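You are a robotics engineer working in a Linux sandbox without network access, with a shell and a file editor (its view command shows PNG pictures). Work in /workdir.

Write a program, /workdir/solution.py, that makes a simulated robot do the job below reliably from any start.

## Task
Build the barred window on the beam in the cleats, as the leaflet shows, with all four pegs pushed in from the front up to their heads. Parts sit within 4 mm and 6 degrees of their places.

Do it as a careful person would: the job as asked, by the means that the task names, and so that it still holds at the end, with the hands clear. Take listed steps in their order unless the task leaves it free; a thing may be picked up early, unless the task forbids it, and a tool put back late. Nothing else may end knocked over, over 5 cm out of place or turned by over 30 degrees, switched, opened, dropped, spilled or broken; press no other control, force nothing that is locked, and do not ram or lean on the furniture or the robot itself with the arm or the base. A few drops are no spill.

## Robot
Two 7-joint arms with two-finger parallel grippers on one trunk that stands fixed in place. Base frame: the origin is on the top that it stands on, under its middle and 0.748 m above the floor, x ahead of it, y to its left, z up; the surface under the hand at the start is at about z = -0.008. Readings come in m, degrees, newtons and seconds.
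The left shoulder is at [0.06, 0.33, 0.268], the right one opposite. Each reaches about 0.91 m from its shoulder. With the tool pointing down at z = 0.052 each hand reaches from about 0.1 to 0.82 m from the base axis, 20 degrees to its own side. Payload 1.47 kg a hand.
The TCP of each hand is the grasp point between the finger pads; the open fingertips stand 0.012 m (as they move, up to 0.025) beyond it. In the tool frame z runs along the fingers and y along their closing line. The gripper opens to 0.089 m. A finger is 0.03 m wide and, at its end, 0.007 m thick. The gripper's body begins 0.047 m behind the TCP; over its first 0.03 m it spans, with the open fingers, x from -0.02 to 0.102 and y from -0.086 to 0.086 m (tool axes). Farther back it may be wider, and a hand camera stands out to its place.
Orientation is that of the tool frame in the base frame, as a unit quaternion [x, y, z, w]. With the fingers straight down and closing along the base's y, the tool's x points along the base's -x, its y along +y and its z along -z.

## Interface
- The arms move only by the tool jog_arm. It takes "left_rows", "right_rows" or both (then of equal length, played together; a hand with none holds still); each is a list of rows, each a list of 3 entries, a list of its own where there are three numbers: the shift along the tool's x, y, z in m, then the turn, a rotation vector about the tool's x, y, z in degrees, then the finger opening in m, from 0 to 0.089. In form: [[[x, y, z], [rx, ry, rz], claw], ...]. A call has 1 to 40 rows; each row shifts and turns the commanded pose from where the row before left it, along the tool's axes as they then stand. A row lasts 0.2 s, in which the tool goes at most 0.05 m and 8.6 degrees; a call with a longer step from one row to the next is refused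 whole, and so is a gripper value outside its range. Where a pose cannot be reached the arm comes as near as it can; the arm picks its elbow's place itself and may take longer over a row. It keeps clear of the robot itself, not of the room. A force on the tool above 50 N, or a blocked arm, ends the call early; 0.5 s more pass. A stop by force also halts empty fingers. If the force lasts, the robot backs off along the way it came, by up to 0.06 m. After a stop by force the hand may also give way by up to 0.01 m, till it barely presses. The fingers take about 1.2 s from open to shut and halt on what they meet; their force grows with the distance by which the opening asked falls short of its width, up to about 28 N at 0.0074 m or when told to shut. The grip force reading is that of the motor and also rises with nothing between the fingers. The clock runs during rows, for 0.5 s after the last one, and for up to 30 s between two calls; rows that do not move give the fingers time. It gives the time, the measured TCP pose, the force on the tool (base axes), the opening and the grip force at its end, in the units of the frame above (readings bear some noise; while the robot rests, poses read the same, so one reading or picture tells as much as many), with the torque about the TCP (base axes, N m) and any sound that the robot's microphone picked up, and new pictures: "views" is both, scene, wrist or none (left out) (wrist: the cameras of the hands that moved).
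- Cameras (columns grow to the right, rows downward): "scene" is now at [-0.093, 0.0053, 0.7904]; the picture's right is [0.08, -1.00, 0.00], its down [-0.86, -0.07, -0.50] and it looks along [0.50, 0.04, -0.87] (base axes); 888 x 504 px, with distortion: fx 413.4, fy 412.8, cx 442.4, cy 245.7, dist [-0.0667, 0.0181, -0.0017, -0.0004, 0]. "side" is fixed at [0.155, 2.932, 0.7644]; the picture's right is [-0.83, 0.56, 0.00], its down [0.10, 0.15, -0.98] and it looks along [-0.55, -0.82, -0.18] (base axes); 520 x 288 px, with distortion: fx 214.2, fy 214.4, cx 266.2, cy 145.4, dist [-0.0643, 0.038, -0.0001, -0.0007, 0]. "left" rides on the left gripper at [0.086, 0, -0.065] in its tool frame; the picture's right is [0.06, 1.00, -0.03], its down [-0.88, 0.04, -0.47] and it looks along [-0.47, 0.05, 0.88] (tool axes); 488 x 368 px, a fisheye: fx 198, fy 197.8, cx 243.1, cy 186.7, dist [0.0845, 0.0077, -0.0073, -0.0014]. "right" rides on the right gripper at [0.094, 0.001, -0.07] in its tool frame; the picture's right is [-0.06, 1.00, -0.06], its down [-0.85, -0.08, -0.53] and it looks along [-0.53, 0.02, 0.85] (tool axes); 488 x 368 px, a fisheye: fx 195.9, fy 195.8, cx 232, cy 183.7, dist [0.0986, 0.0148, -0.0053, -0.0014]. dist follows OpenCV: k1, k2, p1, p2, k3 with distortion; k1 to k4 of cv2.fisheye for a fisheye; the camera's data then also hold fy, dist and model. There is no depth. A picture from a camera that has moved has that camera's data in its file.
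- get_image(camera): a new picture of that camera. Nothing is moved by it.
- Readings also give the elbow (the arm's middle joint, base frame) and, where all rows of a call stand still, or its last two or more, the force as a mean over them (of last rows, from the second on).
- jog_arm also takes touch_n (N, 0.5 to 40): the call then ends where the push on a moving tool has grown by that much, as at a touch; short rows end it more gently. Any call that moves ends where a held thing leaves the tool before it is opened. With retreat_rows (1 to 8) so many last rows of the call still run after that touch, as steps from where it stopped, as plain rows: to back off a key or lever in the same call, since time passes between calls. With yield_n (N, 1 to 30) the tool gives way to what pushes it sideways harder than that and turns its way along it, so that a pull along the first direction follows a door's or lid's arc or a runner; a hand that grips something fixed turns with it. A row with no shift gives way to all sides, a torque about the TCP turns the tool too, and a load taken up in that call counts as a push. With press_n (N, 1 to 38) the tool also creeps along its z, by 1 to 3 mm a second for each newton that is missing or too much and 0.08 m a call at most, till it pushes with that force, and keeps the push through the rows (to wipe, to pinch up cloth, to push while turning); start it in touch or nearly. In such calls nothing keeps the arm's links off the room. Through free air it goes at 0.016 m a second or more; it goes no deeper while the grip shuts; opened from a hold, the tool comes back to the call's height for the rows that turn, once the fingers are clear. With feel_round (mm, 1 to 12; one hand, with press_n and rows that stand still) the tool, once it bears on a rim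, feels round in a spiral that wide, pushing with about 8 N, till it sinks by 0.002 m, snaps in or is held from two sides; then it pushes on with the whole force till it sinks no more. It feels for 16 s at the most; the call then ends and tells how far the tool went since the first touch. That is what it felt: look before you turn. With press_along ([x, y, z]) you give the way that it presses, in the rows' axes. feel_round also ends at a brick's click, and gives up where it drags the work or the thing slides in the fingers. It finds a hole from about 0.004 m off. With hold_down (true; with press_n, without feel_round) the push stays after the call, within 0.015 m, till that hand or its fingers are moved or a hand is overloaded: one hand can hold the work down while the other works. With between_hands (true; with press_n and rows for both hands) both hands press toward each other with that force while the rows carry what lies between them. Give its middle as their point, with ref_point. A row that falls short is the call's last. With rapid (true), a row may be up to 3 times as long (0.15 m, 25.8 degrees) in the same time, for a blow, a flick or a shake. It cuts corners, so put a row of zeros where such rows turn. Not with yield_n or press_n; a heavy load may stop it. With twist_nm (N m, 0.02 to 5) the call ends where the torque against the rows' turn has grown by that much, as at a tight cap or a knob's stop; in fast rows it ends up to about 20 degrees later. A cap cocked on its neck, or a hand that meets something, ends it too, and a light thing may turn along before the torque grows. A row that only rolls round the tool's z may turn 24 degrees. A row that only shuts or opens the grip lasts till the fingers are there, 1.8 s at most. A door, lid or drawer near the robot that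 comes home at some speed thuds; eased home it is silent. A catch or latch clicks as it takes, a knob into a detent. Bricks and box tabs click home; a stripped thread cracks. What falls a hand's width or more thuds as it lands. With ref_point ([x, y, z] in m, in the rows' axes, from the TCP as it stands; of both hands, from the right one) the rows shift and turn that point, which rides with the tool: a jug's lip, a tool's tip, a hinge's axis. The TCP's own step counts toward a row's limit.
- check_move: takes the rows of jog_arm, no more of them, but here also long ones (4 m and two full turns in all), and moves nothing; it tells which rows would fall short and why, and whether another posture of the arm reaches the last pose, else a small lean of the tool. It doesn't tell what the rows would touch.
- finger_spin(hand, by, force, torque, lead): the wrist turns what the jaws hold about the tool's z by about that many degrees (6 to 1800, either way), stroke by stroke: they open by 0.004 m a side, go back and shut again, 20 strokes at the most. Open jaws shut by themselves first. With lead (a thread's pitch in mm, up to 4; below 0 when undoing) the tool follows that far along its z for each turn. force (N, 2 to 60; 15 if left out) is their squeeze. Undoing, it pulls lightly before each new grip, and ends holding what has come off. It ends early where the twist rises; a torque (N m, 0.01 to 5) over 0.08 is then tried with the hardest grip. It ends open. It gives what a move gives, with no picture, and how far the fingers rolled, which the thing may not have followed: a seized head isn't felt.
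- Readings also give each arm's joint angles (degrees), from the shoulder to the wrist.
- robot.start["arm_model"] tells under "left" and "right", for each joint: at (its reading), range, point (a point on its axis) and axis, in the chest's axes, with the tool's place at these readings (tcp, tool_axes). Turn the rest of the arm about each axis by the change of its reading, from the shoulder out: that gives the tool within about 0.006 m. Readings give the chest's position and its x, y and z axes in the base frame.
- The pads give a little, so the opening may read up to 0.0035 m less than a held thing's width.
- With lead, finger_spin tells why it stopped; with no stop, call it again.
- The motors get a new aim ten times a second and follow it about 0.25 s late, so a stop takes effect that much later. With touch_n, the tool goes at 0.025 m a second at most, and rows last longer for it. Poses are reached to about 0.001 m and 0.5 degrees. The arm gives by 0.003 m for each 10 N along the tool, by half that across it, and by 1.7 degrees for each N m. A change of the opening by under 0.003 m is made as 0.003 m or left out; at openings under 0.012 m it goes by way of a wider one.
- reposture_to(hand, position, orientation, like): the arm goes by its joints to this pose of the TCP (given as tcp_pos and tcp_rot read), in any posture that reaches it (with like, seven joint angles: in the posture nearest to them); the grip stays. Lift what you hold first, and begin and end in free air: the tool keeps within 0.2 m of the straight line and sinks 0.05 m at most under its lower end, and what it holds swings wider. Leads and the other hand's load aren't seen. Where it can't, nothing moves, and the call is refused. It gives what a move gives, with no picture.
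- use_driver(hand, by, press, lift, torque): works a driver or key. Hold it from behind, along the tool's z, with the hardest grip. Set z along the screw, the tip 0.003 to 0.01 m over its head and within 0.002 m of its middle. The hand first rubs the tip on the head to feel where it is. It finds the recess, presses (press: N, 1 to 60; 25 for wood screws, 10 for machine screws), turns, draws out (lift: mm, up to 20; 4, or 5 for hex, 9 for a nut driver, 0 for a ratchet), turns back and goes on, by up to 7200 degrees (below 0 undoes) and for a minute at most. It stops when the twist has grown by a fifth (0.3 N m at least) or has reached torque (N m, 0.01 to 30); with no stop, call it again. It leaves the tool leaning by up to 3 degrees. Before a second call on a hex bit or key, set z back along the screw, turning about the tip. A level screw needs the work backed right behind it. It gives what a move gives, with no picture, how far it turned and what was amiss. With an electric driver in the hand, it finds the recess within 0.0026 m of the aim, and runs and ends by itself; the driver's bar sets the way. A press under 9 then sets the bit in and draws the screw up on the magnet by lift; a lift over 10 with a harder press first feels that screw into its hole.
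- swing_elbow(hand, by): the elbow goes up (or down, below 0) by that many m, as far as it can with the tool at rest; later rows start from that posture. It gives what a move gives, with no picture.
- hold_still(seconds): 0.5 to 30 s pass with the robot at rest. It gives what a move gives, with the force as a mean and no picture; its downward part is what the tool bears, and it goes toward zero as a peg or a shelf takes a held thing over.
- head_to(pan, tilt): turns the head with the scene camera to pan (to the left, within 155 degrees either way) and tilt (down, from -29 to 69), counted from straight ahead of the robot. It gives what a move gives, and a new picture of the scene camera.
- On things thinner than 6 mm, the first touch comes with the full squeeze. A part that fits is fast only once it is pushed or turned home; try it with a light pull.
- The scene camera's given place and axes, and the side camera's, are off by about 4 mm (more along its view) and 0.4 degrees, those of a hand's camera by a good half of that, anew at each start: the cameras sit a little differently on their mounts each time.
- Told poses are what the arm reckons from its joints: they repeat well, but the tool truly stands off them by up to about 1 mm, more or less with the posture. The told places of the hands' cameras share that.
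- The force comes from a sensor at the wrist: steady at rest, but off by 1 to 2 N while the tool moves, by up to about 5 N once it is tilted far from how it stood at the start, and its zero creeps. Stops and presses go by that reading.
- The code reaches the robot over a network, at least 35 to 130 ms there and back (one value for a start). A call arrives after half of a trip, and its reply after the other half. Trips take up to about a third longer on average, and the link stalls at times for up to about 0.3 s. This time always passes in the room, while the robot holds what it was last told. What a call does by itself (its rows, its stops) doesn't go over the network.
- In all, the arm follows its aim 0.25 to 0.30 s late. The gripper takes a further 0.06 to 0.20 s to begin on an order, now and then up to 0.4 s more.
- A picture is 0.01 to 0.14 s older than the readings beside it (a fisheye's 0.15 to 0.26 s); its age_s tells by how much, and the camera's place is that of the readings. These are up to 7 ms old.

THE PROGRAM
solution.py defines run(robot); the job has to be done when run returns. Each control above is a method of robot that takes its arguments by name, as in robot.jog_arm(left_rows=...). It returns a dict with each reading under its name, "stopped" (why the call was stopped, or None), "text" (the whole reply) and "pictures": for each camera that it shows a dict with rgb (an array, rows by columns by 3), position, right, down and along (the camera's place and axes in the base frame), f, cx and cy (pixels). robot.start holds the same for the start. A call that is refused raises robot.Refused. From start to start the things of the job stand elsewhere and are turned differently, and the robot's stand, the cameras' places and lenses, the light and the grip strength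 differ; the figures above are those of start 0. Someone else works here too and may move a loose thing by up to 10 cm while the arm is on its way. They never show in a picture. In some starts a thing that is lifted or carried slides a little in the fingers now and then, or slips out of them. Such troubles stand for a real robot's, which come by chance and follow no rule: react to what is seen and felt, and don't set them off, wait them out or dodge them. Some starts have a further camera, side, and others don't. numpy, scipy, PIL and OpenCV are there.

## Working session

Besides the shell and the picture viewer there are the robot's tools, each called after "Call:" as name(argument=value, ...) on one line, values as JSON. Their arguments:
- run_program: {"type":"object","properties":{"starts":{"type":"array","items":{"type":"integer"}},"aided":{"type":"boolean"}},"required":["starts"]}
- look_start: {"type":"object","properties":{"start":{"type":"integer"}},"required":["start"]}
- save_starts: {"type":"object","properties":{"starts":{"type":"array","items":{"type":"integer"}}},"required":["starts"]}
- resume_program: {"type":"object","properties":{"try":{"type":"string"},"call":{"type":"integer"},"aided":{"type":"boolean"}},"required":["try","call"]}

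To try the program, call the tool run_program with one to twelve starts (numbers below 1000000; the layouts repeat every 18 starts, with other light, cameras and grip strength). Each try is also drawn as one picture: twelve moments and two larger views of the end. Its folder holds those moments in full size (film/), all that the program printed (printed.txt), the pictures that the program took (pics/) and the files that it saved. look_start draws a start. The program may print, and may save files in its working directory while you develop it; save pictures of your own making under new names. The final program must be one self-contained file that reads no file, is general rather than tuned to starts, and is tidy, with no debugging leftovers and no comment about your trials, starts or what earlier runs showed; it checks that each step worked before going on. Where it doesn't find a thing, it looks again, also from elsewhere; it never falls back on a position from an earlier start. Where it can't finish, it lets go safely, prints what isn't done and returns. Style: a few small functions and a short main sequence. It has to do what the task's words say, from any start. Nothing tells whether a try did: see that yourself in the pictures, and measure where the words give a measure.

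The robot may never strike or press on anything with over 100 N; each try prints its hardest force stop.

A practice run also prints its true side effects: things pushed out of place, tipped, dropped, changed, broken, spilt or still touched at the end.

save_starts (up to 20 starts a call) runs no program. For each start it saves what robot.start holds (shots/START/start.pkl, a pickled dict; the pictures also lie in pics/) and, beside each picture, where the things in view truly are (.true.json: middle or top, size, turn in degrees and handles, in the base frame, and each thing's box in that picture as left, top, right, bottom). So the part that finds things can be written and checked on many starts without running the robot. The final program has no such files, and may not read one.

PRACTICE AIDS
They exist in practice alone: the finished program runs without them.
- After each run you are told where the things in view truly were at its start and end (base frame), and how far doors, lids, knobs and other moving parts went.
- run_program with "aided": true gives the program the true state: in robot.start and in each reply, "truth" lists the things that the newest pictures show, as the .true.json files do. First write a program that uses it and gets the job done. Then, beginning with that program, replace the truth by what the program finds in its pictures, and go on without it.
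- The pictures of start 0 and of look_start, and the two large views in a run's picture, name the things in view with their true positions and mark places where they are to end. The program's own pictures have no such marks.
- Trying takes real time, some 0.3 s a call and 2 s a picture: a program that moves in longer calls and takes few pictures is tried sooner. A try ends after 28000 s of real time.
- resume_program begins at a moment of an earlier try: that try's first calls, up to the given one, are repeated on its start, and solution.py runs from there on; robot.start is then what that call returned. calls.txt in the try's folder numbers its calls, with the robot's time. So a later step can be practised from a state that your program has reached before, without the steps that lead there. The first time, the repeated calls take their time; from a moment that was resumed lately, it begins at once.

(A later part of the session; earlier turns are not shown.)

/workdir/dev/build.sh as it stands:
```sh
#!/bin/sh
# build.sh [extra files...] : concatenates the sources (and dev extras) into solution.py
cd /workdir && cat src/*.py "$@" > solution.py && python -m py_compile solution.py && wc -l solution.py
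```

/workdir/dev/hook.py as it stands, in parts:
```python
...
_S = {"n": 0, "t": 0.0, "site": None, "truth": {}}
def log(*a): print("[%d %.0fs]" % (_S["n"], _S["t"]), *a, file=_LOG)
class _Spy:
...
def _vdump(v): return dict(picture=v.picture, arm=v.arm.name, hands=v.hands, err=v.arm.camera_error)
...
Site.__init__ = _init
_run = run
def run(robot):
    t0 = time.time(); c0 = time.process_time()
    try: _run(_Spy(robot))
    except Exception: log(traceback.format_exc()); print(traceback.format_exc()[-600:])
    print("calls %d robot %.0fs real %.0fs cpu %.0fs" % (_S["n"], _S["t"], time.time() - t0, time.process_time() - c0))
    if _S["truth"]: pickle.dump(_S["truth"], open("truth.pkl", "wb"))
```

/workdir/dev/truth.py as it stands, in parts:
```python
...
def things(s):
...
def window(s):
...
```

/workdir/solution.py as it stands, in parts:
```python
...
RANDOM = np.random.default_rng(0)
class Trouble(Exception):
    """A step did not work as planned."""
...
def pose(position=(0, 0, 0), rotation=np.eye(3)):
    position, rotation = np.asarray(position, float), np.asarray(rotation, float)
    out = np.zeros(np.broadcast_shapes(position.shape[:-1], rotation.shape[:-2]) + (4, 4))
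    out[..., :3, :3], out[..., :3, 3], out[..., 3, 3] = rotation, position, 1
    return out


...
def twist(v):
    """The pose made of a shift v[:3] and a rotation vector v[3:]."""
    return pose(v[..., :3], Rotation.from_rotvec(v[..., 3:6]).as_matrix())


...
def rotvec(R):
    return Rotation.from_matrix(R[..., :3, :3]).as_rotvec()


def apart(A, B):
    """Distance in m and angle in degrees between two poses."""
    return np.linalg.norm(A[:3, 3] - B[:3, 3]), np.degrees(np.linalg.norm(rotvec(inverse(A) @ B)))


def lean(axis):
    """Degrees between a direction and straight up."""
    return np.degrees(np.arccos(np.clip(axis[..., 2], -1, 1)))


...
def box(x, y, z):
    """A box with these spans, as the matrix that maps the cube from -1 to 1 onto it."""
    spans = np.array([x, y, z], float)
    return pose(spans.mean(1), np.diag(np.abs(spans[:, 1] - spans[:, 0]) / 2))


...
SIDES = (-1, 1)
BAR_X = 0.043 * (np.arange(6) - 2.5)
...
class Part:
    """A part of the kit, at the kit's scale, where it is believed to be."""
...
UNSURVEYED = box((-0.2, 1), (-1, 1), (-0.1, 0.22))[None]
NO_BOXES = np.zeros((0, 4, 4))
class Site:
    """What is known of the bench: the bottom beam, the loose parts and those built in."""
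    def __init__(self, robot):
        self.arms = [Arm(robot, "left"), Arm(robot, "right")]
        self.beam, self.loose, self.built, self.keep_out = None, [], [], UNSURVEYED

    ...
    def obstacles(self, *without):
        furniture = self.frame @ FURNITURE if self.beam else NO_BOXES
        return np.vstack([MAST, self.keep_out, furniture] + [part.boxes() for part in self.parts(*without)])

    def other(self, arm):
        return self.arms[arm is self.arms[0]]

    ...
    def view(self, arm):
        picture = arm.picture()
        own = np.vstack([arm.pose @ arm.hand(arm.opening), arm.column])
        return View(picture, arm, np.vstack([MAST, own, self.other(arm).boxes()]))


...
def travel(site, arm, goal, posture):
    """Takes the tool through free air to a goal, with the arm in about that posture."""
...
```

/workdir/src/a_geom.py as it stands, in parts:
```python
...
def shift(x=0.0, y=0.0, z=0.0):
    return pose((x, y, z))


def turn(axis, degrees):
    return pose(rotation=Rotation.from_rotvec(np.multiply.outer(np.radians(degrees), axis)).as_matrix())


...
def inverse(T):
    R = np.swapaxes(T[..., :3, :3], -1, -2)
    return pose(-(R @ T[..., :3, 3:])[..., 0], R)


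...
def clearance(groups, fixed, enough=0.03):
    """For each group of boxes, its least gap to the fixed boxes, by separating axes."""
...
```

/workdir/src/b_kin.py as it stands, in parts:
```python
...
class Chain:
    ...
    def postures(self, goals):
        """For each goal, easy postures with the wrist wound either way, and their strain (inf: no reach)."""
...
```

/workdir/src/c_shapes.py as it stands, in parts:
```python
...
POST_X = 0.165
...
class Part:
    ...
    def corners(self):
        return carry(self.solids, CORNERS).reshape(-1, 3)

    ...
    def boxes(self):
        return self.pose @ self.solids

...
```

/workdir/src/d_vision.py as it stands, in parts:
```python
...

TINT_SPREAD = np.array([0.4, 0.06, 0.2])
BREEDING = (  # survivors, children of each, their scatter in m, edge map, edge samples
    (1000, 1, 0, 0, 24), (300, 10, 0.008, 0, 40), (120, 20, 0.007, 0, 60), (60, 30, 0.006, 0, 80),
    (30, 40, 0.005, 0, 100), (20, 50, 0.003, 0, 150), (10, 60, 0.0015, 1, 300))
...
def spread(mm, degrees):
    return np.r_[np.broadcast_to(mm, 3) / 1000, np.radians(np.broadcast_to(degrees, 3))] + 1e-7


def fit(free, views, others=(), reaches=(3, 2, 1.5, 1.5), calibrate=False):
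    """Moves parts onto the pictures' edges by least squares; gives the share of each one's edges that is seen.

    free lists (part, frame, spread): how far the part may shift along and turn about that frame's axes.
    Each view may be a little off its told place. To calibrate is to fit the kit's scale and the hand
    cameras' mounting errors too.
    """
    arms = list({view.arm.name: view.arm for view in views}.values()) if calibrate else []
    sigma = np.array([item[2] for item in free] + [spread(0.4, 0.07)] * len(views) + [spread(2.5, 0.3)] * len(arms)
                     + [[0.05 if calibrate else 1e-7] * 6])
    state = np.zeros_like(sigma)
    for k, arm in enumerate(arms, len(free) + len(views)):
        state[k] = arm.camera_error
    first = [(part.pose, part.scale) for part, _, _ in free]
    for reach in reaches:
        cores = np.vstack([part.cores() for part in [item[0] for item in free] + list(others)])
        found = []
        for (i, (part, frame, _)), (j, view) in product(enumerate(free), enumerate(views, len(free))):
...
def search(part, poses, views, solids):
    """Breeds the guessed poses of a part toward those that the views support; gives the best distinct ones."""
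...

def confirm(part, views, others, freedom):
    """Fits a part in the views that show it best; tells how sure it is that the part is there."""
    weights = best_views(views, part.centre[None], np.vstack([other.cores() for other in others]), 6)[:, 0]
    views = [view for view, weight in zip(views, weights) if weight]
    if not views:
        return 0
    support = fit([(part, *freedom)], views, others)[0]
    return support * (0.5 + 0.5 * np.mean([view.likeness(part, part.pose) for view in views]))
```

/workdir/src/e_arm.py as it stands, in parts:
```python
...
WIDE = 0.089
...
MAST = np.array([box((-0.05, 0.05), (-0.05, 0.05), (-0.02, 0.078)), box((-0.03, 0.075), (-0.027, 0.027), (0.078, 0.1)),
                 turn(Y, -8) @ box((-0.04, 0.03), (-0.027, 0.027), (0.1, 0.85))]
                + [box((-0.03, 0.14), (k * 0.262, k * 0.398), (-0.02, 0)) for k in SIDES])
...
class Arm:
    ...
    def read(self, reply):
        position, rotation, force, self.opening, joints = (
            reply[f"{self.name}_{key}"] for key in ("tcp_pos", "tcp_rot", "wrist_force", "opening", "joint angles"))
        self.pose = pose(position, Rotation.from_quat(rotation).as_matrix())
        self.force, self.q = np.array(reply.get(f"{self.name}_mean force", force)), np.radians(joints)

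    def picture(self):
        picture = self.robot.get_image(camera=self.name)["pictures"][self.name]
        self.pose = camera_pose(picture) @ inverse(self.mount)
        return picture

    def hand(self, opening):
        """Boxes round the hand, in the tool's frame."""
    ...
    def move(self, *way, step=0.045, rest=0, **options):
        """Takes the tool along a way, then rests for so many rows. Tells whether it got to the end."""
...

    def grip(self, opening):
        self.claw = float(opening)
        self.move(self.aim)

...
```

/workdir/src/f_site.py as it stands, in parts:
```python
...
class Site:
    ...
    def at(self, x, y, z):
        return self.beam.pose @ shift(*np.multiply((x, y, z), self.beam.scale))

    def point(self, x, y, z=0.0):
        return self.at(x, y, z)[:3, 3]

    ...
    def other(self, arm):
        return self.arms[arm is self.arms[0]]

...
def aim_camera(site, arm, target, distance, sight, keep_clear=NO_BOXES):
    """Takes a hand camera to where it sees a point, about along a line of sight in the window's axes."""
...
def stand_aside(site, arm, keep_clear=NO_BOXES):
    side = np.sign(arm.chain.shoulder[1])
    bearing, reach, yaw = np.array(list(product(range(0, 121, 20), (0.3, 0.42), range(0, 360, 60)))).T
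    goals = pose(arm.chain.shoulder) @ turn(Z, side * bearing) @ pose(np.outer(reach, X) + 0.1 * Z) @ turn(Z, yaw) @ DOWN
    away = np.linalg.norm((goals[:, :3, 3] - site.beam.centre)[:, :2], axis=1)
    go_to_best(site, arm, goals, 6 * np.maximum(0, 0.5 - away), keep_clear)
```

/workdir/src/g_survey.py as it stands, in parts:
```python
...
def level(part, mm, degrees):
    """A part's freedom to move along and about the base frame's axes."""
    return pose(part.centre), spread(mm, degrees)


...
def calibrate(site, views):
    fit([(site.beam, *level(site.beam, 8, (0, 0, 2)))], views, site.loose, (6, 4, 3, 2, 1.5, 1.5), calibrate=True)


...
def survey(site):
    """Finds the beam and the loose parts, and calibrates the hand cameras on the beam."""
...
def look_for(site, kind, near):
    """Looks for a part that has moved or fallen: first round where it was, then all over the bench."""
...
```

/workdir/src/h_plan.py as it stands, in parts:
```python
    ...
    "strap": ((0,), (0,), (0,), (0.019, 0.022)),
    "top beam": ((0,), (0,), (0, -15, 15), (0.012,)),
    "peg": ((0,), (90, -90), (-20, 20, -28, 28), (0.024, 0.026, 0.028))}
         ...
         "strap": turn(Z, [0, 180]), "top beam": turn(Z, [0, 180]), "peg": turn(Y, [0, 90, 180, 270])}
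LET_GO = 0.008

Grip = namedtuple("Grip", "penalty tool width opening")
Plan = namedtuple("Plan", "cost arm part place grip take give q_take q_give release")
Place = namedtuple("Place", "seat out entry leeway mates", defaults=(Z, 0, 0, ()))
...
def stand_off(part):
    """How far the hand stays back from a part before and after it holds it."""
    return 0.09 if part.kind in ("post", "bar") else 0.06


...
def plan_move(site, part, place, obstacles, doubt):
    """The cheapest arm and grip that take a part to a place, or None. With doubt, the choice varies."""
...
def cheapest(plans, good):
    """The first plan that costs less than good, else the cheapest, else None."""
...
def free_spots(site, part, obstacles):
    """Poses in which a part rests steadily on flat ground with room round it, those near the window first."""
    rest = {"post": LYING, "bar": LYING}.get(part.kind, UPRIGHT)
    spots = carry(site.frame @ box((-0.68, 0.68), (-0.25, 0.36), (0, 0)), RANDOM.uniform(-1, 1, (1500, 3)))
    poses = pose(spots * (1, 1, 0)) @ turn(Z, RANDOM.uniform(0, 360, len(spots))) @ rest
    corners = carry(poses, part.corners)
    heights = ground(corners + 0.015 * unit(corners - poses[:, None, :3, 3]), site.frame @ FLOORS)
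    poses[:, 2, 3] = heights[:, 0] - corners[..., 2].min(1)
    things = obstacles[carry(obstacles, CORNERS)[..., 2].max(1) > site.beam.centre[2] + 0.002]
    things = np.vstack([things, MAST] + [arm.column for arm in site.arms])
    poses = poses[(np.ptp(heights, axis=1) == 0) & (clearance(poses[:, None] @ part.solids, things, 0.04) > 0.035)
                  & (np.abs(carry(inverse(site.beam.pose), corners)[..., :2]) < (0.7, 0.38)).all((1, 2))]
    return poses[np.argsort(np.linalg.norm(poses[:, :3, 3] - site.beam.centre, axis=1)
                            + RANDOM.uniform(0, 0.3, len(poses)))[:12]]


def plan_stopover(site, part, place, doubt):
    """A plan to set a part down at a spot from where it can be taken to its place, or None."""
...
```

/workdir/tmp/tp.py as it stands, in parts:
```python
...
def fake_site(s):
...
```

```bash
cd /workdir && export OMP_NUM_THREADS=1; python tmp/tq.py 0 peg 0 14; python tmp/tq.py 3 peg 0 8; python - <<'E'
import sys; sys.path.insert(0,'dev')
import truth as TR
for s in range(18): print(s,[(t['yaw'],t['tilt']) for t in TR.things(s).get('peg',[])],round(TR.window(s)[2]),end='; ')
E
```

```text
[[ 0.5351  0.8448  0.     -0.1177]
 [-0.8448  0.5351  0.     -0.0845]
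 [ 0.      0.      1.      0.0073]]
0.13 w15 l gap 1.0 wall/4 tilt 20 cost 0.9 [ 49  -6   1 160   0  45   0] r gap 1.0 wall/4 tilt 20 cost 0.9 [ 81  34  -1 103 -17  57 -38]
0.13 w15 l gap 1.0 wall/4 tilt 20 cost 2.1 [ 101  -10  -54  160  -11   46 -172] r gap 1.0 wall/4 tilt 20 cost 0.9 [ 81  34  -1 103 -17  57 142]
0.13 w15 l gap 1.0 wall/4 tilt 20 cost 0.9 [ 49  -6   1 160   0  45   0] r gap 1.0 wall/4 tilt 20 cost 0.9 [ 81  34  -1 103 -17  57 -38]
0.13 w15 l gap 1.0 wall/4 tilt 20 cost 2.1 [ 101  -10  -54  160  -11   46 -172] r gap 1.0 wall/4 tilt 20 cost 0.9 [ 81  34  -1 103 -17  57 142]
0.19 w15 l gap -1.0 wall/4 tilt 28 cost inf  r gap -1.0 wall/4 tilt 28 cost inf 
0.19 w15 l gap -1.0 wall/4 tilt 28 cost inf  r gap -1.0 wall/4 tilt 28 cost inf 
0.19 w15 l gap -1.0 wall/4 tilt 28 cost inf  r gap -1.0 wall/4 tilt 28 cost inf 
0.19 w15 l gap -1.0 wall/4 tilt 28 cost inf  r gap -1.0 wall/4 tilt 28 cost inf 
0.38 w15 l gap 2.9 wall/4 tilt 20 cost 0.8 [ 49  -6   1 160   0  46   0] r gap 2.9 wall/4 tilt 20 cost 0.8 [ 82  34  -1 103 -17  58 -38]
0.38 w15 l gap 2.9 wall/4 tilt 20 cost 2.0 [ 100  -10  -52  160  -11   47 -172] r gap 2.9 wall/4 tilt 20 cost 0.8 [ 81  34  -1 103 -17  58 142]
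0.38 w15 l gap 2.9 wall/4 tilt 20 cost 0.8 [ 49  -6   1 160   0  46   0] r gap 2.9 wall/4 tilt 20 cost 0.8 [ 82  34  -1 103 -17  58 -38]
0.38 w15 l gap 2.9 wall/4 tilt 20 cost 2.0 [ 100  -10  -52  160  -11   47 -172] r gap 2.9 wall/4 tilt 20 cost 0.8 [ 81  34  -1 103 -17  58 142]
0.44 w15 l gap 0.8 wall/4 tilt 28 cost inf  r gap 0.8 wall/4 tilt 28 cost 1.3 [ 84  39  -1  95 -21  67 -35]
0.44 w15 l gap 0.8 wall/4 tilt 28 cost 2.6 [131   9 -79 153  11  55 171] r gap 0.8 wall/4 tilt 28 cost 1.0 [  65   22    3  127   57   28 -113]
[[-0.0577  0.9983  0.     -0.1108]
 [-0.9983 -0.0577  0.     -0.0856]
 [ 0.      0.      1.      0.0062]]
0.13 w15 l gap -0.1 wall/4 tilt 20 cost inf  r gap -0.1 wall/4 tilt 20 cost inf 
0.13 w15 l gap -0.1 wall/8 tilt 20 cost inf  r gap -0.1 wall/8 tilt 20 cost inf 
0.13 w15 l gap -0.1 wall/4 tilt 20 cost inf  r gap -0.1 wall/4 tilt 20 cost inf 
0.13 w15 l gap -0.1 wall/4 tilt 20 cost inf  r gap -0.1 wall/4 tilt 20 cost inf 
0.19 w15 l gap -2.0 wall/4 tilt 28 cost inf  r gap -2.0 wall/4 tilt 28 cost inf 
0.19 w15 l gap -2.0 wall/4 tilt 28 cost inf  r gap -2.0 wall/4 tilt 28 cost inf 
0.19 w15 l gap -2.0 wall/4 tilt 28 cost inf  r gap -2.0 wall/4 tilt 28 cost inf 
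0.19 w15 l gap -2.0 wall/4 tilt 28 cost inf  r gap -2.0 wall/4 tilt 28 cost inf 
0 [(-140.0, 0)] -82; 1 [(-102.0, 0)] -89; 2 [(-88.0, 0)] -76; 3 [(-172.0, 5)] -79; 4 [(-87.0, 0)] -98; 5 [(-128.0, 0)] -76; 6 [(-121.0, 0)] -123; 7 [(-160.0, 0)] -96; 8 [(-72.0, 0)] -91; 9 [(-36.0, 0)] -77; 10 [(-53.0, 0)] -100; 11 [(-29.0, 0)] -78; 12 [(-83.0, 0)] -78; 13 [(-93.0, 0)] -96; 14 [(-113.0, 0)] -83; 15 [(-119.0, 0)] -100; 16 [(-138.0, 0)] -77; 17 [(-71.0, 0), (-126.0, 0)] -94; 
```

```bash
cd /workdir && cat > tmp/tr.py <<'E'
import sys; a=sys.argv[1:]; __name__='x'
exec(open('/workdir/tmp/tp.py').read())
for s in range(18):
  site=fake_site(s); sc=site.beam.scale; out='%2d'%s
  if s==0: print(np.degrees([site.arms[0].chain.low,site.arms[0].chain.high]).round())
  for x in (-POST_X,POST_X):
    for tilt,rel in ((20,0.021),(12,0.036)):
      out+=' | '
      for arm in site.arms:
        g=site.at(x,-0.033,0.024)@shift(y=-rel)@turn(Z,90)@turn(Y,180-tilt)@shift(z=-0.024)
        q,st=arm.chain.postures(g[None]); k=st[0].argmin(); q=q[0,k]
        h=clearance((g@arm.hand(0.024))[None],np.vstack([MAST,arm.column,site.other(arm).column]),0.099)[0]
        l=clearance(arm.chain.boxes(q[None]),np.vstack([MAST,site.other(arm).column]),0.099)[0]
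        out+='%s %3.1f h%3.0f l%3.0f '%(arm.name[0],st.min(),h*1000,l*1000)
  print(out)
print((inverse(site.beam.pose)@g)[:3])
E
export OMP_NUM_THREADS=1; python tmp/tr.py
```

```text
[[-175. -116. -175.   -3. -175.  -95. -175.]
 [ 175.  118.  175.  181.  175.  178.  175.]]
 0 | l inf h  7 l 99 r 0.0 h  7 l  9  | l inf h  7 l 99 r 0.0 h  7 l  4  | l 0.0 h 74 l 90 r 0.3 h 65 l 99  | l 0.0 h 72 l 89 r 0.3 h 65 l 99 
 1 | l inf h-63 l 22 r 0.0 h-63 l-73  | l inf h-37 l 99 r 0.0 h-37 l-71  | l 0.0 h 11 l 70 r 0.0 h  6 l 70  | l 0.0 h 10 l 71 r 0.0 h  7 l 71 
 2 | l 0.0 h 47 l 99 r 0.1 h 51 l 99  | l 0.0 h 42 l 99 r 0.0 h 46 l 99  | l 0.0 h 55 l 13 r 0.7 h 55 l 99  | l 0.0 h 80 l 27 r 0.8 h 80 l 99 
 3 | l inf h  6 l 99 r 0.0 h  6 l  7  | l inf h  6 l 99 r 0.0 h  6 l  0  | l 0.0 h 71 l 98 r 0.2 h 71 l 99  | l 0.0 h 76 l 96 r 0.2 h 76 l 99 
 4 | l inf h -4 l 99 r 0.0 h -4 l-19  | l inf h 21 l 99 r 0.0 h 21 l -6  | l 0.0 h 22 l 79 r 0.0 h 17 l 79  | l 0.0 h 17 l 83 r 0.0 h 17 l 82 
 5 | l 0.0 h 39 l 98 r 0.0 h 41 l 99  | l 0.0 h 34 l 99 r 0.0 h 36 l 99  | l 0.0 h 47 l  5 r 0.8 h 47 l 99  | l 0.0 h 72 l 20 r 0.9 h 72 l 99 
 6 | l 0.4 h 76 l 99 r 0.0 h 76 l 40  | l 0.4 h 97 l 99 r 0.0 h 97 l 56  | l 0.1 h 23 l 48 r 0.0 h 25 l 43  | l 0.1 h 24 l 40 r 0.0 h 25 l 40 
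 7 | l 0.0 h 43 l 99 r 0.0 h 43 l 99  | l 0.0 h 38 l 99 r 0.0 h 38 l 99  | l 0.0 h-57 l-56 r inf h-57 l 74  | l 0.0 h-31 l-58 r inf h-31 l 96 
 8 | l inf h -1 l 99 r 0.2 h -1 l-50  | l inf h 24 l 99 r 0.5 h 23 l-35  | l 0.0 h 56 l 99 r 0.0 h 51 l 99  | l 0.0 h 51 l 99 r 0.0 h 46 l 99 
 9 | l 0.0 h 67 l 83 r 0.3 h 74 l 99  | l 0.0 h 70 l 89 r 0.3 h 74 l 99  | l inf h 41 l-29 r 0.7 h 41 l 99  | l inf h 66 l-10 r 0.7 h 66 l 99 
10 | l 0.3 h 54 l 99 r 0.0 h 54 l 79  | l 0.3 h 58 l 99 r 0.0 h 58 l 80  | l 0.0 h 13 l 16 r inf h 13 l 99  | l 0.0 h 13 l  7 r inf h 13 l 99 
11 | l 0.0 h 59 l 86 r 0.4 h 59 l 99  | l 0.0 h 64 l 75 r 0.4 h 64 l 99  | l inf h 45 l-30 r 0.6 h 45 l 99  | l inf h 70 l-11 r 0.5 h 70 l 99 
12 | l inf h 31 l 99 r 0.0 h 31 l 33  | l 1.5 h 31 l 99 r 0.0 h 31 l 23  | l 0.0 h 44 l 78 r 0.3 h 44 l 99  | l 0.0 h 70 l 81 r 0.3 h 70 l 99 
13 | l 1.0 h 22 l 99 r 0.0 h 22 l 20  | l 1.1 h 47 l 99 r 0.0 h 47 l 30  | l 0.0 h 59 l 99 r 0.1 h 55 l 99  | l 0.0 h 54 l 99 r 0.1 h 50 l 99 
14 | l inf h-37 l 99 r 0.0 h-37 l-33  | l inf h-37 l 99 r 0.0 h-37 l-29  | l 0.0 h 39 l 92 r 0.1 h 46 l 91  | l 0.0 h 35 l 96 r 0.1 h 44 l 99 
15 | l 0.6 h 41 l 99 r 0.0 h 41 l 37  | l 0.8 h 66 l 99 r 0.0 h 66 l 49  | l 0.0 h 57 l 99 r 0.1 h 56 l 99  | l 0.0 h 52 l 99 r 0.1 h 51 l 99 
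16 | l 0.0 h -8 l 18 r inf h -8 l 99  | l 0.0 h  2 l 12 r inf h  2 l 99  | l inf h 65 l-53 r 0.3 h 65 l 99  | l inf h 65 l-35 r 0.3 h 65 l 99 
17 | l inf h -5 l 99 r inf h -5 l-62  | l inf h 21 l 99 r inf h 21 l-43  | l 0.2 h 67 l 98 r 0.0 h 53 l 87  | l 0.2 h 67 l 99 r 0.0 h 53 l 91 
[[-0.     -1.      0.      0.1541]
 [-0.9781  0.      0.2079 -0.0718]
 [-0.2079  0.     -0.9781  0.0459]]
```

```bash
cd /workdir && df -h . | tail -1 && python - <<'E'
import re
def sub(f,a,b):
    s=open(f).read(); assert a in s,(f,a); open(f,'w').write(s.replace(a,b))
f='src/d_vision.py'
sub(f,"def fit(free, views, others=(), reaches=(3, 2, 1.5, 1.5), calibrate=False):","def fit(free, views, others=(), reaches=NEAR, calibrate=False, sway=1.0):")
sub(f,"Each view may be a little off its told place. To calibrate is to fit the kit's scale and the hand\n    cameras' mounting errors too.","Each view may be off its told place, the more so with sway. To calibrate is to fit the kit's scale\n    and the hand cameras' mounting errors too.")
sub(f,"""[spread(0.4, 0.07)] * len(views) + [spread(2.5, 0.3)] * len(arms)
                     + [[""","""[sway * spread(0.4, 0.07)] * len(views)
                     + [spread(2.5, 0.3)] * len(arms) + [[""")
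sub(f,"TINT_SPREAD = np.array([0.4, 0.06, 0.2])\n","TINT_SPREAD = np.array([0.4, 0.06, 0.2])\nNEAR, FAR = (3, 2, 1.5, 1.5), (6, 4, 3, 2, 1.5, 1.5)  # pixels within which edges are paired, round by round\n")
sub(f,"def confirm(part, views, others, freedom):","def confirm(part, views, others, freedom, reaches=NEAR):")
sub(f,"support = fit([(part, *freedom)], views, others)[0]","support = fit([(part, *freedom)], views, others, reaches)[0]")
sub('src/g_survey.py',"(6, 4, 3, 2, 1.5, 1.5), calibrate","FAR, calibrate")
f='src/e_arm.py'
sub(f,"    def grip(self, opening):",'''    def feel(self, by, force, step=0.003):
        """Shifts the tool slowly till it meets that force. Tells whether it got to the end."""
        return self.move(pose(by) @ self.aim, step=step, touch_n=force)

    def settle(self, goal):
        """Takes the tool to a goal, and makes up for what the play in the joints leaves."""
        self.move(goal, rest=1)
        self.move(goal @ inverse(self.pose) @ self.aim, rest=2)

    def grip(self, opening):''')
sub('src/h_plan.py',"things = np.vstack([things, MAST] + [arm.column for arm in site.arms])","things = np.vstack([things, MAST, site.frame @ WORK_SPACE if part.kind == \"top beam\" else NO_BOXES]\n                       + [arm.column for arm in site.arms])")
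sub('src/h_plan.py',"LET_GO = 0.008\n","LET_GO = 0.008\nWORK_SPACE = box((-0.4, 0.4), (-0.4, 0.25), (0, 0.1))[None]\n")
E
cat > tmp/sub.py <<'E'
def sub(f,a,b):
    import glob
    f=glob.glob('/workdir/src/%s_*.py'%f)[0] if len(f)==1 else f
    s=open(f).read(); assert s.count(a)==1,(f,s.count(a),a); open(f,'w').write(s.replace(a,b))
def redef(f,name,new):
    import glob,re
    f=glob.glob('/workdir/src/%s_*.py'%f)[0]; s=open(f).read()
    m=re.search(r'^( *)def %s\(.*?(?=\n+(?:\1|)(?! )\S|\n*\Z)'%name,s,re.S|re.M); assert m,name
    open(f,'w').write(s[:m.start()]+new.strip('\n')+s[m.end():])
E
cat > src/i_work.py <<'E'


# ---------------------------------------------------------------- handling a part

def take(site, plan):
    """Looks at a part once more, grips it and lifts it."""
    arm, part, up = plan.arm, plan.part, stand_off(plan.part) * Z
    stand_aside(site, site.other(arm), arm.boxes(np.linspace(plan.q_take, plan.q_give, 4)))
    arm.grip(plan.grip.opening)
    travel(site, arm, pose(up) @ part.pose @ plan.take, plan.q_take)
    was = part.pose
    score = confirm(part, [site.view(arm)], site.parts(part), level(part, (3, 3, 1), (1, 1, 3)), FAR)
    log("take", part.kind, round(score, 2), (part.pose - was)[:3, 3] * 1000, apart(was, part.pose)[1])
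    if score < 0.3:
        site.lose(part)
        raise Trouble(f"a {part.kind} is no longer where it was")
    arm.settle(pose(up) @ part.pose @ plan.take)
    if not arm.feel(-up, 6, 0.004):
        arm.move(shift(z=0.001) @ arm.aim)
    if apart(arm.pose, part.pose @ plan.take)[0] < 0.005:
        arm.grip(0)
    if not -0.004 < arm.opening - plan.grip.width < 0.003:
        arm.grip(plan.grip.opening)
        arm.feel(up, 10, 0.005)
        site.lose(part)
        raise Trouble(f"the fingers missed a {part.kind}")
    arm.load, arm.hold = part, inverse(plan.give) @ inverse(arm.pose) @ part.pose @ plan.take @ plan.give @ inverse(plan.give)
    arm.hold = inverse(arm.pose) @ part.pose @ plan.take @ inverse(plan.give)
    if not arm.move(pose(up) @ arm.aim, step=0.012):
        raise Trouble(f"a {part.kind} could not be lifted")


def let_go(site, arm, out):
    """Opens the fingers a little and draws the hand back from its load."""
    part, part.pose = arm.load, arm.pose @ arm.hold
    arm.load = None
    arm.grip(min(arm.opening + LET_GO, WIDE))
    arm.move(pose(stand_off(part) * out) @ arm.aim, step=0.012, rest=1)


def find_hold(arm, views):
    """The likeliest ways in which the load may have slid or turned between the fingers."""
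    slides = twist(RANDOM.normal(0, 1, (3000, 6)) * spread((5, 0.5, 6), (0, 6, 0))) @ arm.hold
    scores = sum(view.scores(arm.load.edges, arm.pose @ slides, 0) for view in views)
    return [arm.hold, *slides[np.argsort(-scores)[:3]]]


def sight_in(site, arm, place, views):
    """Fits the load and its mates in the views. Gives the seat, shifted to where the mates meet the load."""
    def trial(hold):
        load = Part(arm.load.kind, arm.pose @ hold, arm.load.scale)
        mates = [Part(mate.kind, mate.pose, mate.scale) for mate in place.mates]
        free = [(load, arm.pose, spread((3, 1, 3), (0.7, 4, 0.7))), (site.beam, site.beam.pose, spread(0, 0))]
        free += [(mate, *play(site, mate)) for mate in mates]
        supports = fit(free, views, site.parts(arm.load, site.beam, *place.mates), FAR, sway=2.5)
        return supports[0], load, mates, supports

    trials = list(map(trial, find_hold(arm, views)))
    support, load, mates, supports = max(trials, key=lambda found: found[0])
    mouth = shift(*place.seat[:2, 3], site.point(0, 0, 0.21)[2])
    drift = sum((mate.pose @ inverse(was.pose) @ mouth - mouth)[:3, 3] / len(mates) for mate, was in zip(mates, place.mates)) + 0 * Z
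    note(site, views, [load, site.beam, *mates], arm, load, [t[0] for t in trials], supports, drift)
    if support < 0.3:
        raise Trouble(f"the {load.kind} can't be made out in the hand")
    arm.hold = inverse(arm.pose) @ load.pose
    return pose(drift) @ place.seat


def play(site, part):
    """A built-in part's freedom to sway about the bottom beam."""
    foot = pose(part.centre * (1, 1, 0) + site.point(0, 0, 0.03) * Z, site.beam.pose[:3, :3])
    return foot, spread((1, 1, 1), 0.3) if part.kind == "top beam" else spread((0.3, 0.3, 0.5), (0.5, 0.5, 0.5))


def line_up(site, arm, place):
    """Brings the load in line with its place, just outside it. Gives the seat as seen."""
    for _ in range(3):
        seat = sight_in(site, arm, place, [site.view(arm), site.view(site.other(arm))])
        goal = pose((place.entry + 0.008) * place.out) @ seat @ inverse(arm.hold)
        distance, degrees = apart(arm.pose @ arm.hold, goal @ arm.hold)
        arm.settle(goal)
        if distance < 0.003 and degrees < 1.5:
            break
    return seat


def slide_in(arm, plan, seat):
    """Pushes the load toward its seat, feeling round for the hole if it stalls. Tells whether it got there."""
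    def to_go():
        return (arm.pose - goal)[:3, 3] @ out

    out = plan.place.out
    goal = pose(plan.release * out) @ seat @ (plan.give if plan.release else inverse(arm.hold))
    for _ in range(2):
        arm.feel(-(to_go() + (0 if plan.release else 0.002)) * out, 8, 0.002)
        log("to go", round(to_go() * 1000, 1), "entry at", round((plan.place.entry - plan.release) * 1000, 1))
        if to_go() < 0.0025:
            return True
        arm.move(arm.aim, rest=2, press_n=10, feel_round=4, press_along=(-out @ arm.aim[:3, :3]).tolist())
        arm.aim = arm.pose
    return to_go() < 0.0025


def put(site, plan):
    """Carries the load to its place and fits it in under the eye of the other hand."""
    arm, place, watcher = plan.arm, plan.place, site.other(plan.arm)
    travel(site, arm, pose((place.entry + 0.025) * place.out) @ place.seat @ inverse(arm.hold), plan.q_give)
    tip = arm.pose @ arm.hold @ pose(np.min(arm.load.corners[:, 2]) * Z) 
    aim_camera(site, watcher, tip[:3, 3] - 0.02 * place.out, 0.25 if plan.part.kind in ("strap", "top beam") else 0.18,
               (0.7 * np.sign(watcher.chain.shoulder[1]), 0.7, -0.6), arm.boxes(plan.q_give[None]))
    for _ in range(3):
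        seat = line_up(site, arm, place)
        outside = arm.aim
        if slide_in(arm, plan, seat):
            return let_go(site, arm, place.out)
        arm.move(pose(place.out * ((outside - arm.aim)[:3, 3] @ place.out)) @ arm.aim, step=0.01, rest=2)
    raise Trouble(f"a {plan.part.kind} would not go in")


def set_down(site, arm, spot, posture):
    travel(site, arm, shift(z=0.025) @ spot @ inverse(arm.hold), posture)
    arm.feel(-0.028 * Z, 5, 0.002)
    let_go(site, arm, Z)
E
cat > src/k_main.py <<'E'


# ---------------------------------------------------------------- the job

def steps(site):
    """The kinds of part and their places, in the leaflet's order."""
    def place(x, z, entry, leeway=0.0, reach=0.0):
        mates = [part for part in site.built if part.kind in ("bar", "post")
                 and np.linalg.norm((part.centre - site.point(x, 0))[:2]) < reach]
        return Place(site.at(x, 0, z), Z, entry * site.beam.scale, leeway * site.beam.scale, mates)

    yield from (("post", place(side * POST_X, 0.115, 0.03)) for side in SIDES)
    yield from (("bar", place(x, 0.115, 0.021)) for x in BAR_X[::-1])
    for z in (0.062, 0.112):
        yield from (("collar", place(x, z, 0.233 - z, 0.2 - z, 0.02)) for x in BAR_X[[0, -1]])
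        yield "strap", place(0, z + 0.025, 0.189 - z, 0.15 - z, 0.13)
    yield "top beam", place(0, 0.21, 0.03, reach=0.2)


def build_in(site, kind, place, doubt):
    """One move toward having a part in its place. Tells whether it is in."""
    parts = sorted((part for part in site.loose if part.kind == kind),
                   key=lambda part: np.linalg.norm(part.centre - place.seat[:3, 3]))
    plan = cheapest((plan_move(site, part, place, site.obstacles(part), doubt) for part in parts), 2 + doubt)
    plan = plan or cheapest((plan_stopover(site, part, place, doubt) for part in parts), np.inf)
    if not plan:
        raise Trouble(f"no {kind} can be gripped")
    logplan(site, plan)
    take(site, plan)
    if plan.place is not place:
        set_down(site, plan.arm, plan.place.seat, plan.q_give)
        return False
    put(site, plan)
    plan.part.pose = place.seat
    site.loose.remove(plan.part)
    site.built.append(plan.part)
    probe = Part(kind, place.seat, plan.part.scale)
    views = [site.view(site.other(plan.arm))]
    supports = fit([(probe, *level(probe, (1, 1, 3), 1)), (site.beam, site.beam.pose, spread(0, 0))], views, site.parts(plan.part, site.beam), FAR, sway=2.5)
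    log("CHECK", kind, np.round(supports, 2), (inverse(place.seat) @ probe.pose)[:3, 3] * 1000, np.degrees(rotvec(inverse(place.seat) @ probe.pose)))
    return True


def clear_top_beam(site, doubt):
    part = next(part for part in site.loose if part.kind == "top beam")
    plan = plan_stopover(site, part, Place(site.at(0, 0, 0.21), Z, 0.03), doubt)
    if not plan:
        raise Trouble("there is no room for the top beam")
    logplan(site, plan)
    take(site, plan)
    set_down(site, plan.arm, plan.place.seat, plan.q_give)
    return True


def recover(site):
    for arm in site.arms:
        if arm.load:
            arm.grip(0)
            if arm.opening > 0.004:
                raise RuntimeError("still holding")
            arm.load.pose = arm.pose @ arm.hold
            site.lose(arm.load)
            arm.load = None
    while site.lost:
        part = site.lost.pop()
        for arm in site.arms:
            stand_aside(site, arm)
        look_for(site, part.kind, part.centre)


def persist(site, action, *arguments):
    for attempt in range(6):
        try:
            recover(site)
            if action(site, *arguments, 0.4 * attempt):
                return save(site)
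        except Trouble as trouble:
            log("TROUBLE", trouble)
            print(trouble)
    raise Trouble("gave up")


def run(robot):
    site = Site(robot)
    if not restore(site):
        survey(site)
        save(site)
        persist(site, clear_top_beam)
    done = len(site.built)
    for k, (kind, place) in enumerate(steps(site)):
        if k >= done:
            persist(site, build_in, kind, place)
    for arm in site.arms:
        stand_aside(site, arm)
    robot.get_image(camera="scene")
E
python - <<'E'
exec(open('/workdir/tmp/sub.py').read())
sub('i',"    arm.load, arm.hold = part, inverse(plan.give) @ inverse(arm.pose) @ part.pose @ plan.take @ plan.give @ inverse(plan.give)\n    arm.hold = inverse","    arm.load, arm.hold = part, inverse")
sub('f',"self.beam, self.loose, self.built, self.keep_out = None, [], [], UNSURVEYED","self.beam, self.loose, self.built, self.lost, self.keep_out = None, [], [], [], UNSURVEYED")
sub('f',"    def other(self, arm):","    def lose(self, part):\n        self.loose.remove(part)\n        self.lost.append(part)\n\n    def other(self, arm):")
sub('/workdir/dev/hook.py',"_run = run\n",'''RESUME = globals().get("RESUME")
def _pd(ps): return [(p.kind, p.pose.tolist(), float(p.scale)) for p in ps]
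def save(site):
    st = dict(beam=_pd([site.beam]), loose=_pd(site.loose), built=_pd(site.built), err=[a.camera_error.tolist() for a in site.arms], mount=[a.mount.tolist() for a in site.arms],
              model=_S.setdefault("model", site.arms[0].robot.start.get("arm_model")))
    pickle.dump(st, open("state_%04d.pkl" % _S["n"], "wb")); log("SAVED", len(site.built))
def restore(site):
    if not RESUME: return False
    mk = lambda l: [Part(k, np.array(p), s) for k, p, s in l]
    site.beam, site.loose, site.built, site.keep_out = mk(RESUME["beam"])[0], mk(RESUME["loose"]), mk(RESUME["built"]), NO_BOXES
    for a, e, m in zip(site.arms, RESUME["err"], RESUME["mount"]): a.camera_error, a.mount = np.array(e), np.array(m)
    return True
def logplan(site, p):
    W = inverse(site.beam.pose)
    log("PLAN", p.part.kind, p.arm.name, "cost %.1f" % p.cost, "from", (W @ p.part.pose)[:3, 3].round(3), "to", (W @ p.place.seat)[:3, 3].round(3), "tilts %.0f %.0f" % (lean(-(p.part.pose @ p.take)[:3, 2]), lean(-(p.place.seat @ p.give)[:3, 2])),
        "toolx", (W @ p.place.seat @ p.give)[:3, 0].round(1), "rel %.0f" % (p.release * 1000), np.degrees(p.q_take).round(), np.degrees(p.q_give).round())
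def dump(views, parts, tag="v"):
    vs = [dict(_vdump(v), picture=dict(v.picture, rgb=cv2.imencode(".png", v.picture["rgb"])[1])) for v in views]
    site = _S["site"]
    pickle.dump(dict(views=vs, parts=_pd(parts), all=_pd(site.parts()), tools={a.name: (a.pose, a.hold if a.load else None) for a in site.arms}), open("%s_%04d.pkl" % (tag, _S["n"]), "wb"))
def note(site, views, parts, arm, load, trials, supports, drift):
    D = inverse(arm.pose) @ load.pose @ inverse(arm.hold)
    log("sight", load.kind, np.round(trials, 2), np.round(supports[1:], 2), "dhold", (D[:3, 3] * 1000).round(1), np.degrees(rotvec(D)).round(1), "drift", (drift @ site.beam.pose[:3, :3] * 1000).round(1))
    dump(views, parts)
_run = run
''')
sub('/workdir/dev/hook.py',"    try: _run(_Spy(robot))",'''    spy = _Spy(robot)
    if RESUME:
        _S["n"] = RESUME["n"]
        spy.start = dict(spy.hold_still(seconds=0.5), arm_model=RESUME["model"], pictures={n: spy.get_image(camera=n)["pictures"][n] for n in ("left", "right")})
    try: _run(spy)''')
E
cat > dev/resume.sh <<'E'
#!/bin/sh
# resume.sh RUN CALL [extra files] : builds solution.py with the state saved at that call
cd /workdir; R=$1; N=$2; shift; shift
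python -c "
import pickle,glob,json
d=pickle.load(open(glob.glob('runs/$R*/state_%04d.pkl'%$N)[0],'rb')); d['n']=$N
print('\nRESUME =',json.dumps(d,default=lambda a:a.tolist()))" > tmp/state.py && dev/build.sh "$@" tmp/state.py dev/hook.py
E
chmod +x dev/resume.sh; dev/build.sh dev/hook.py
```

```text
/dev/vda        252G  1.9G   80G   3% /
1375 solution.py
```

Call:
run_program(starts=[12,13,2])

```text
start 12: the program ran to its end; ended at 241 s after 118 calls; force stops 0; side effects: win post1 is still touched; win bar5 is still touched; picture: runs/011_start12/film.png
truly, at the start (base frame, m): teak window post middle [0.423, -0.196, 0.102], turned -6.0 degrees; teak window post middle [0.561, -0.289, 0.017], turned 109.0 degrees; grey window bar middle [0.185, 0.395, 0.097], turned 31.0 degrees; grey window bar middle [0.247, 0.409, 0.097], turned 9.0 degrees; grey window bar middle [0.309, 0.422, 0.097], turned -34.0 degrees; grey window bar middle [0.199, 0.329, 0.097], turned 77.0 degrees; grey window bar middle [0.261, 0.342, 0.097], turned 57.0 degrees; grey window bar middle [0.323, 0.355, 0.097], turned -174.0 degrees; black bar collar middle [0.294, -0.26, 0.021], turned -47.0 degrees; black bar collar middle [0.26, -0.103, 0.021], turned 91.0 degrees; black tie strap middle [0.451, 0.22, 0.016], turned 108.0 degrees; black bar collar middle [0.16, -0.373, 0.012], turned 17.0 degrees; black bar collar middle [0.406, -0.361, 0.021], turned 139.0 degrees; black tie strap middle [0.515, -0.066, 0.016], turned -75.0 degrees; teak top beam middle [0.424, 0.051, 0.019], turned 100.0 degrees; bamboo peg middle [0.222, 0.118, 0.007], turned -83.0 degrees
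truly, at the end (base frame, m): teak window post middle [0.292, 0.199, 0.112], turned 102.0 degrees; teak window post middle [0.36, -0.116, 0.165], turned -79.0 degrees; grey window bar middle [0.185, 0.395, 0.097], turned 31.0 degrees; grey window bar middle [0.247, 0.409, 0.097], turned 9.0 degrees; grey window bar middle [0.309, 0.422, 0.097], turned -34.0 degrees; grey window bar middle [0.199, 0.329, 0.097], turned 77.0 degrees; grey window bar middle [0.261, 0.342, 0.097], turned 57.0 degrees; grey window bar middle [0.32, 0.353, 0.097], turned 180.0 degrees; black bar collar middle [0.294, -0.26, 0.021], turned -47.0 degrees; black bar collar middle [0.26, -0.103, 0.021], turned 91.0 degrees; black tie strap middle [0.451, 0.22, 0.016], turned 108.0 degrees; black bar collar middle [0.16, -0.373, 0.012], turned 17.0 degrees; black bar collar middle [0.406, -0.361, 0.021], turned 139.0 degrees; black tie strap middle [0.514, -0.063, 0.016], turned -75.0 degrees; teak top beam middle [0.332, 0.537, 0.01], turned 10.0 degrees; bamboo peg middle [0.222, 0.117, 0.007], turned -83.0 degrees
the arm was stopped on its way
Traceback (most recent call last):
  File "solution.py", line 1372, in run
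    try: _run(spy)
         ~~~~^^^^^
  File "solution.py", line 1298, in run
    persist(site, build_in, kind, place)
    ~~~~~~~^^^^^^^^^^^^^^^^^^^^^^^^^^^^^
  File "solution.py", line 1280, in persist
    recover(site)
    ~~~~~~~^^^^^^
  File "solution.py", line 1266, in recover
    raise RuntimeError("still holding")
RuntimeError: still holding

calls 118 robot 241s real 252s cpu 39s

start 13: the simulator could not run this start; take another

start 2: the program ran to its end; ended at 179 s after 89 calls; force stops 0; side effects: win post1 is still touched; picture: runs/011_start2/film.png
truly, at the start (base frame, m): teak window post middle [0.632, -0.382, 0.017], turned -165.0 degrees; teak window post middle [0.369, -0.624, 0.015], turned 102.0 degrees; grey window bar middle [0.213, 0.168, 0.094], turned 120.0 degrees; grey window bar middle [0.271, 0.183, 0.094], turned -12.0 degrees; grey window bar middle [0.329, 0.198, 0.094], turned -158.0 degrees; grey window bar middle [0.229, 0.105, 0.094], turned -68.0 degrees; grey window bar middle [0.287, 0.12, 0.094], turned -99.0 degrees; grey window bar middle [0.345, 0.135, 0.094], turned 156.0 degrees; black bar collar middle [0.236, -0.386, 0.014], turned -61.0 degrees; black bar collar middle [0.369, -0.394, 0.022], turned -76.0 degrees; black tie strap middle [0.476, 0.012, 0.018], turned -84.0 degrees; black bar collar middle [0.409, -0.548, 0.022], turned -127.0 degrees; black bar collar middle [0.459, -0.511, 0.022], turned 158.0 degrees; black tie strap middle [0.541, -0.259, 0.018], turned 105.0 degrees; teak top beam middle [0.442, -0.131, 0.02], turned 103.0 degrees; bamboo peg middle [0.272, -0.091, 0.009], turned -88.0 degrees
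truly, at the end (base frame, m): teak window post middle [0.632, -0.382, 0.017], turned -165.0 degrees; teak window post middle [0.321, -0.014, 0.168], turned 104.0 degrees; grey window bar middle [0.213, 0.168, 0.094], turned 120.0 degrees; grey window bar middle [0.271, 0.183, 0.094], turned -12.0 degrees; grey window bar middle [0.329, 0.198, 0.094], turned -158.0 degrees; grey window bar middle [0.229, 0.105, 0.094], turned -68.0 degrees; grey window bar middle [0.287, 0.12, 0.094], turned -99.0 degrees; grey window bar middle [0.345, 0.135, 0.094], turned 156.0 degrees; black bar collar middle [0.236, -0.386, 0.014], turned -61.0 degrees; black bar collar middle [0.369, -0.394, 0.022], turned -76.0 degrees; black tie strap middle [0.476, 0.012, 0.018], turned -84.0 degrees; black bar collar middle [0.409, -0.548, 0.022], turned -127.0 degrees; black bar collar middle [0.459, -0.511, 0.022], turned 158.0 degrees; black tie strap middle [0.541, -0.259, 0.018], turned 105.0 degrees; teak top beam middle [0.573, -0.669, 0.012], turned 48.0 degrees; bamboo peg middle [0.272, -0.091, 0.009], turned -88.0 degrees
the arm was stopped on its way
Traceback (most recent call last):
  File "solution.py", line 1372, in run
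    try: _run(spy)
         ~~~~^^^^^
  File "solution.py", line 1298, in run
    persist(site, build_in, kind, place)
    ~~~~~~~^^^^^^^^^^^^^^^^^^^^^^^^^^^^^
  File "solution.py", line 1280, in persist
    recover(site)
    ~~~~~~~^^^^^^
  File "solution.py", line 1266, in recover
    raise RuntimeError("still holding")
RuntimeError: still holding

calls 89 robot 179s real 190s cpu 44s
```

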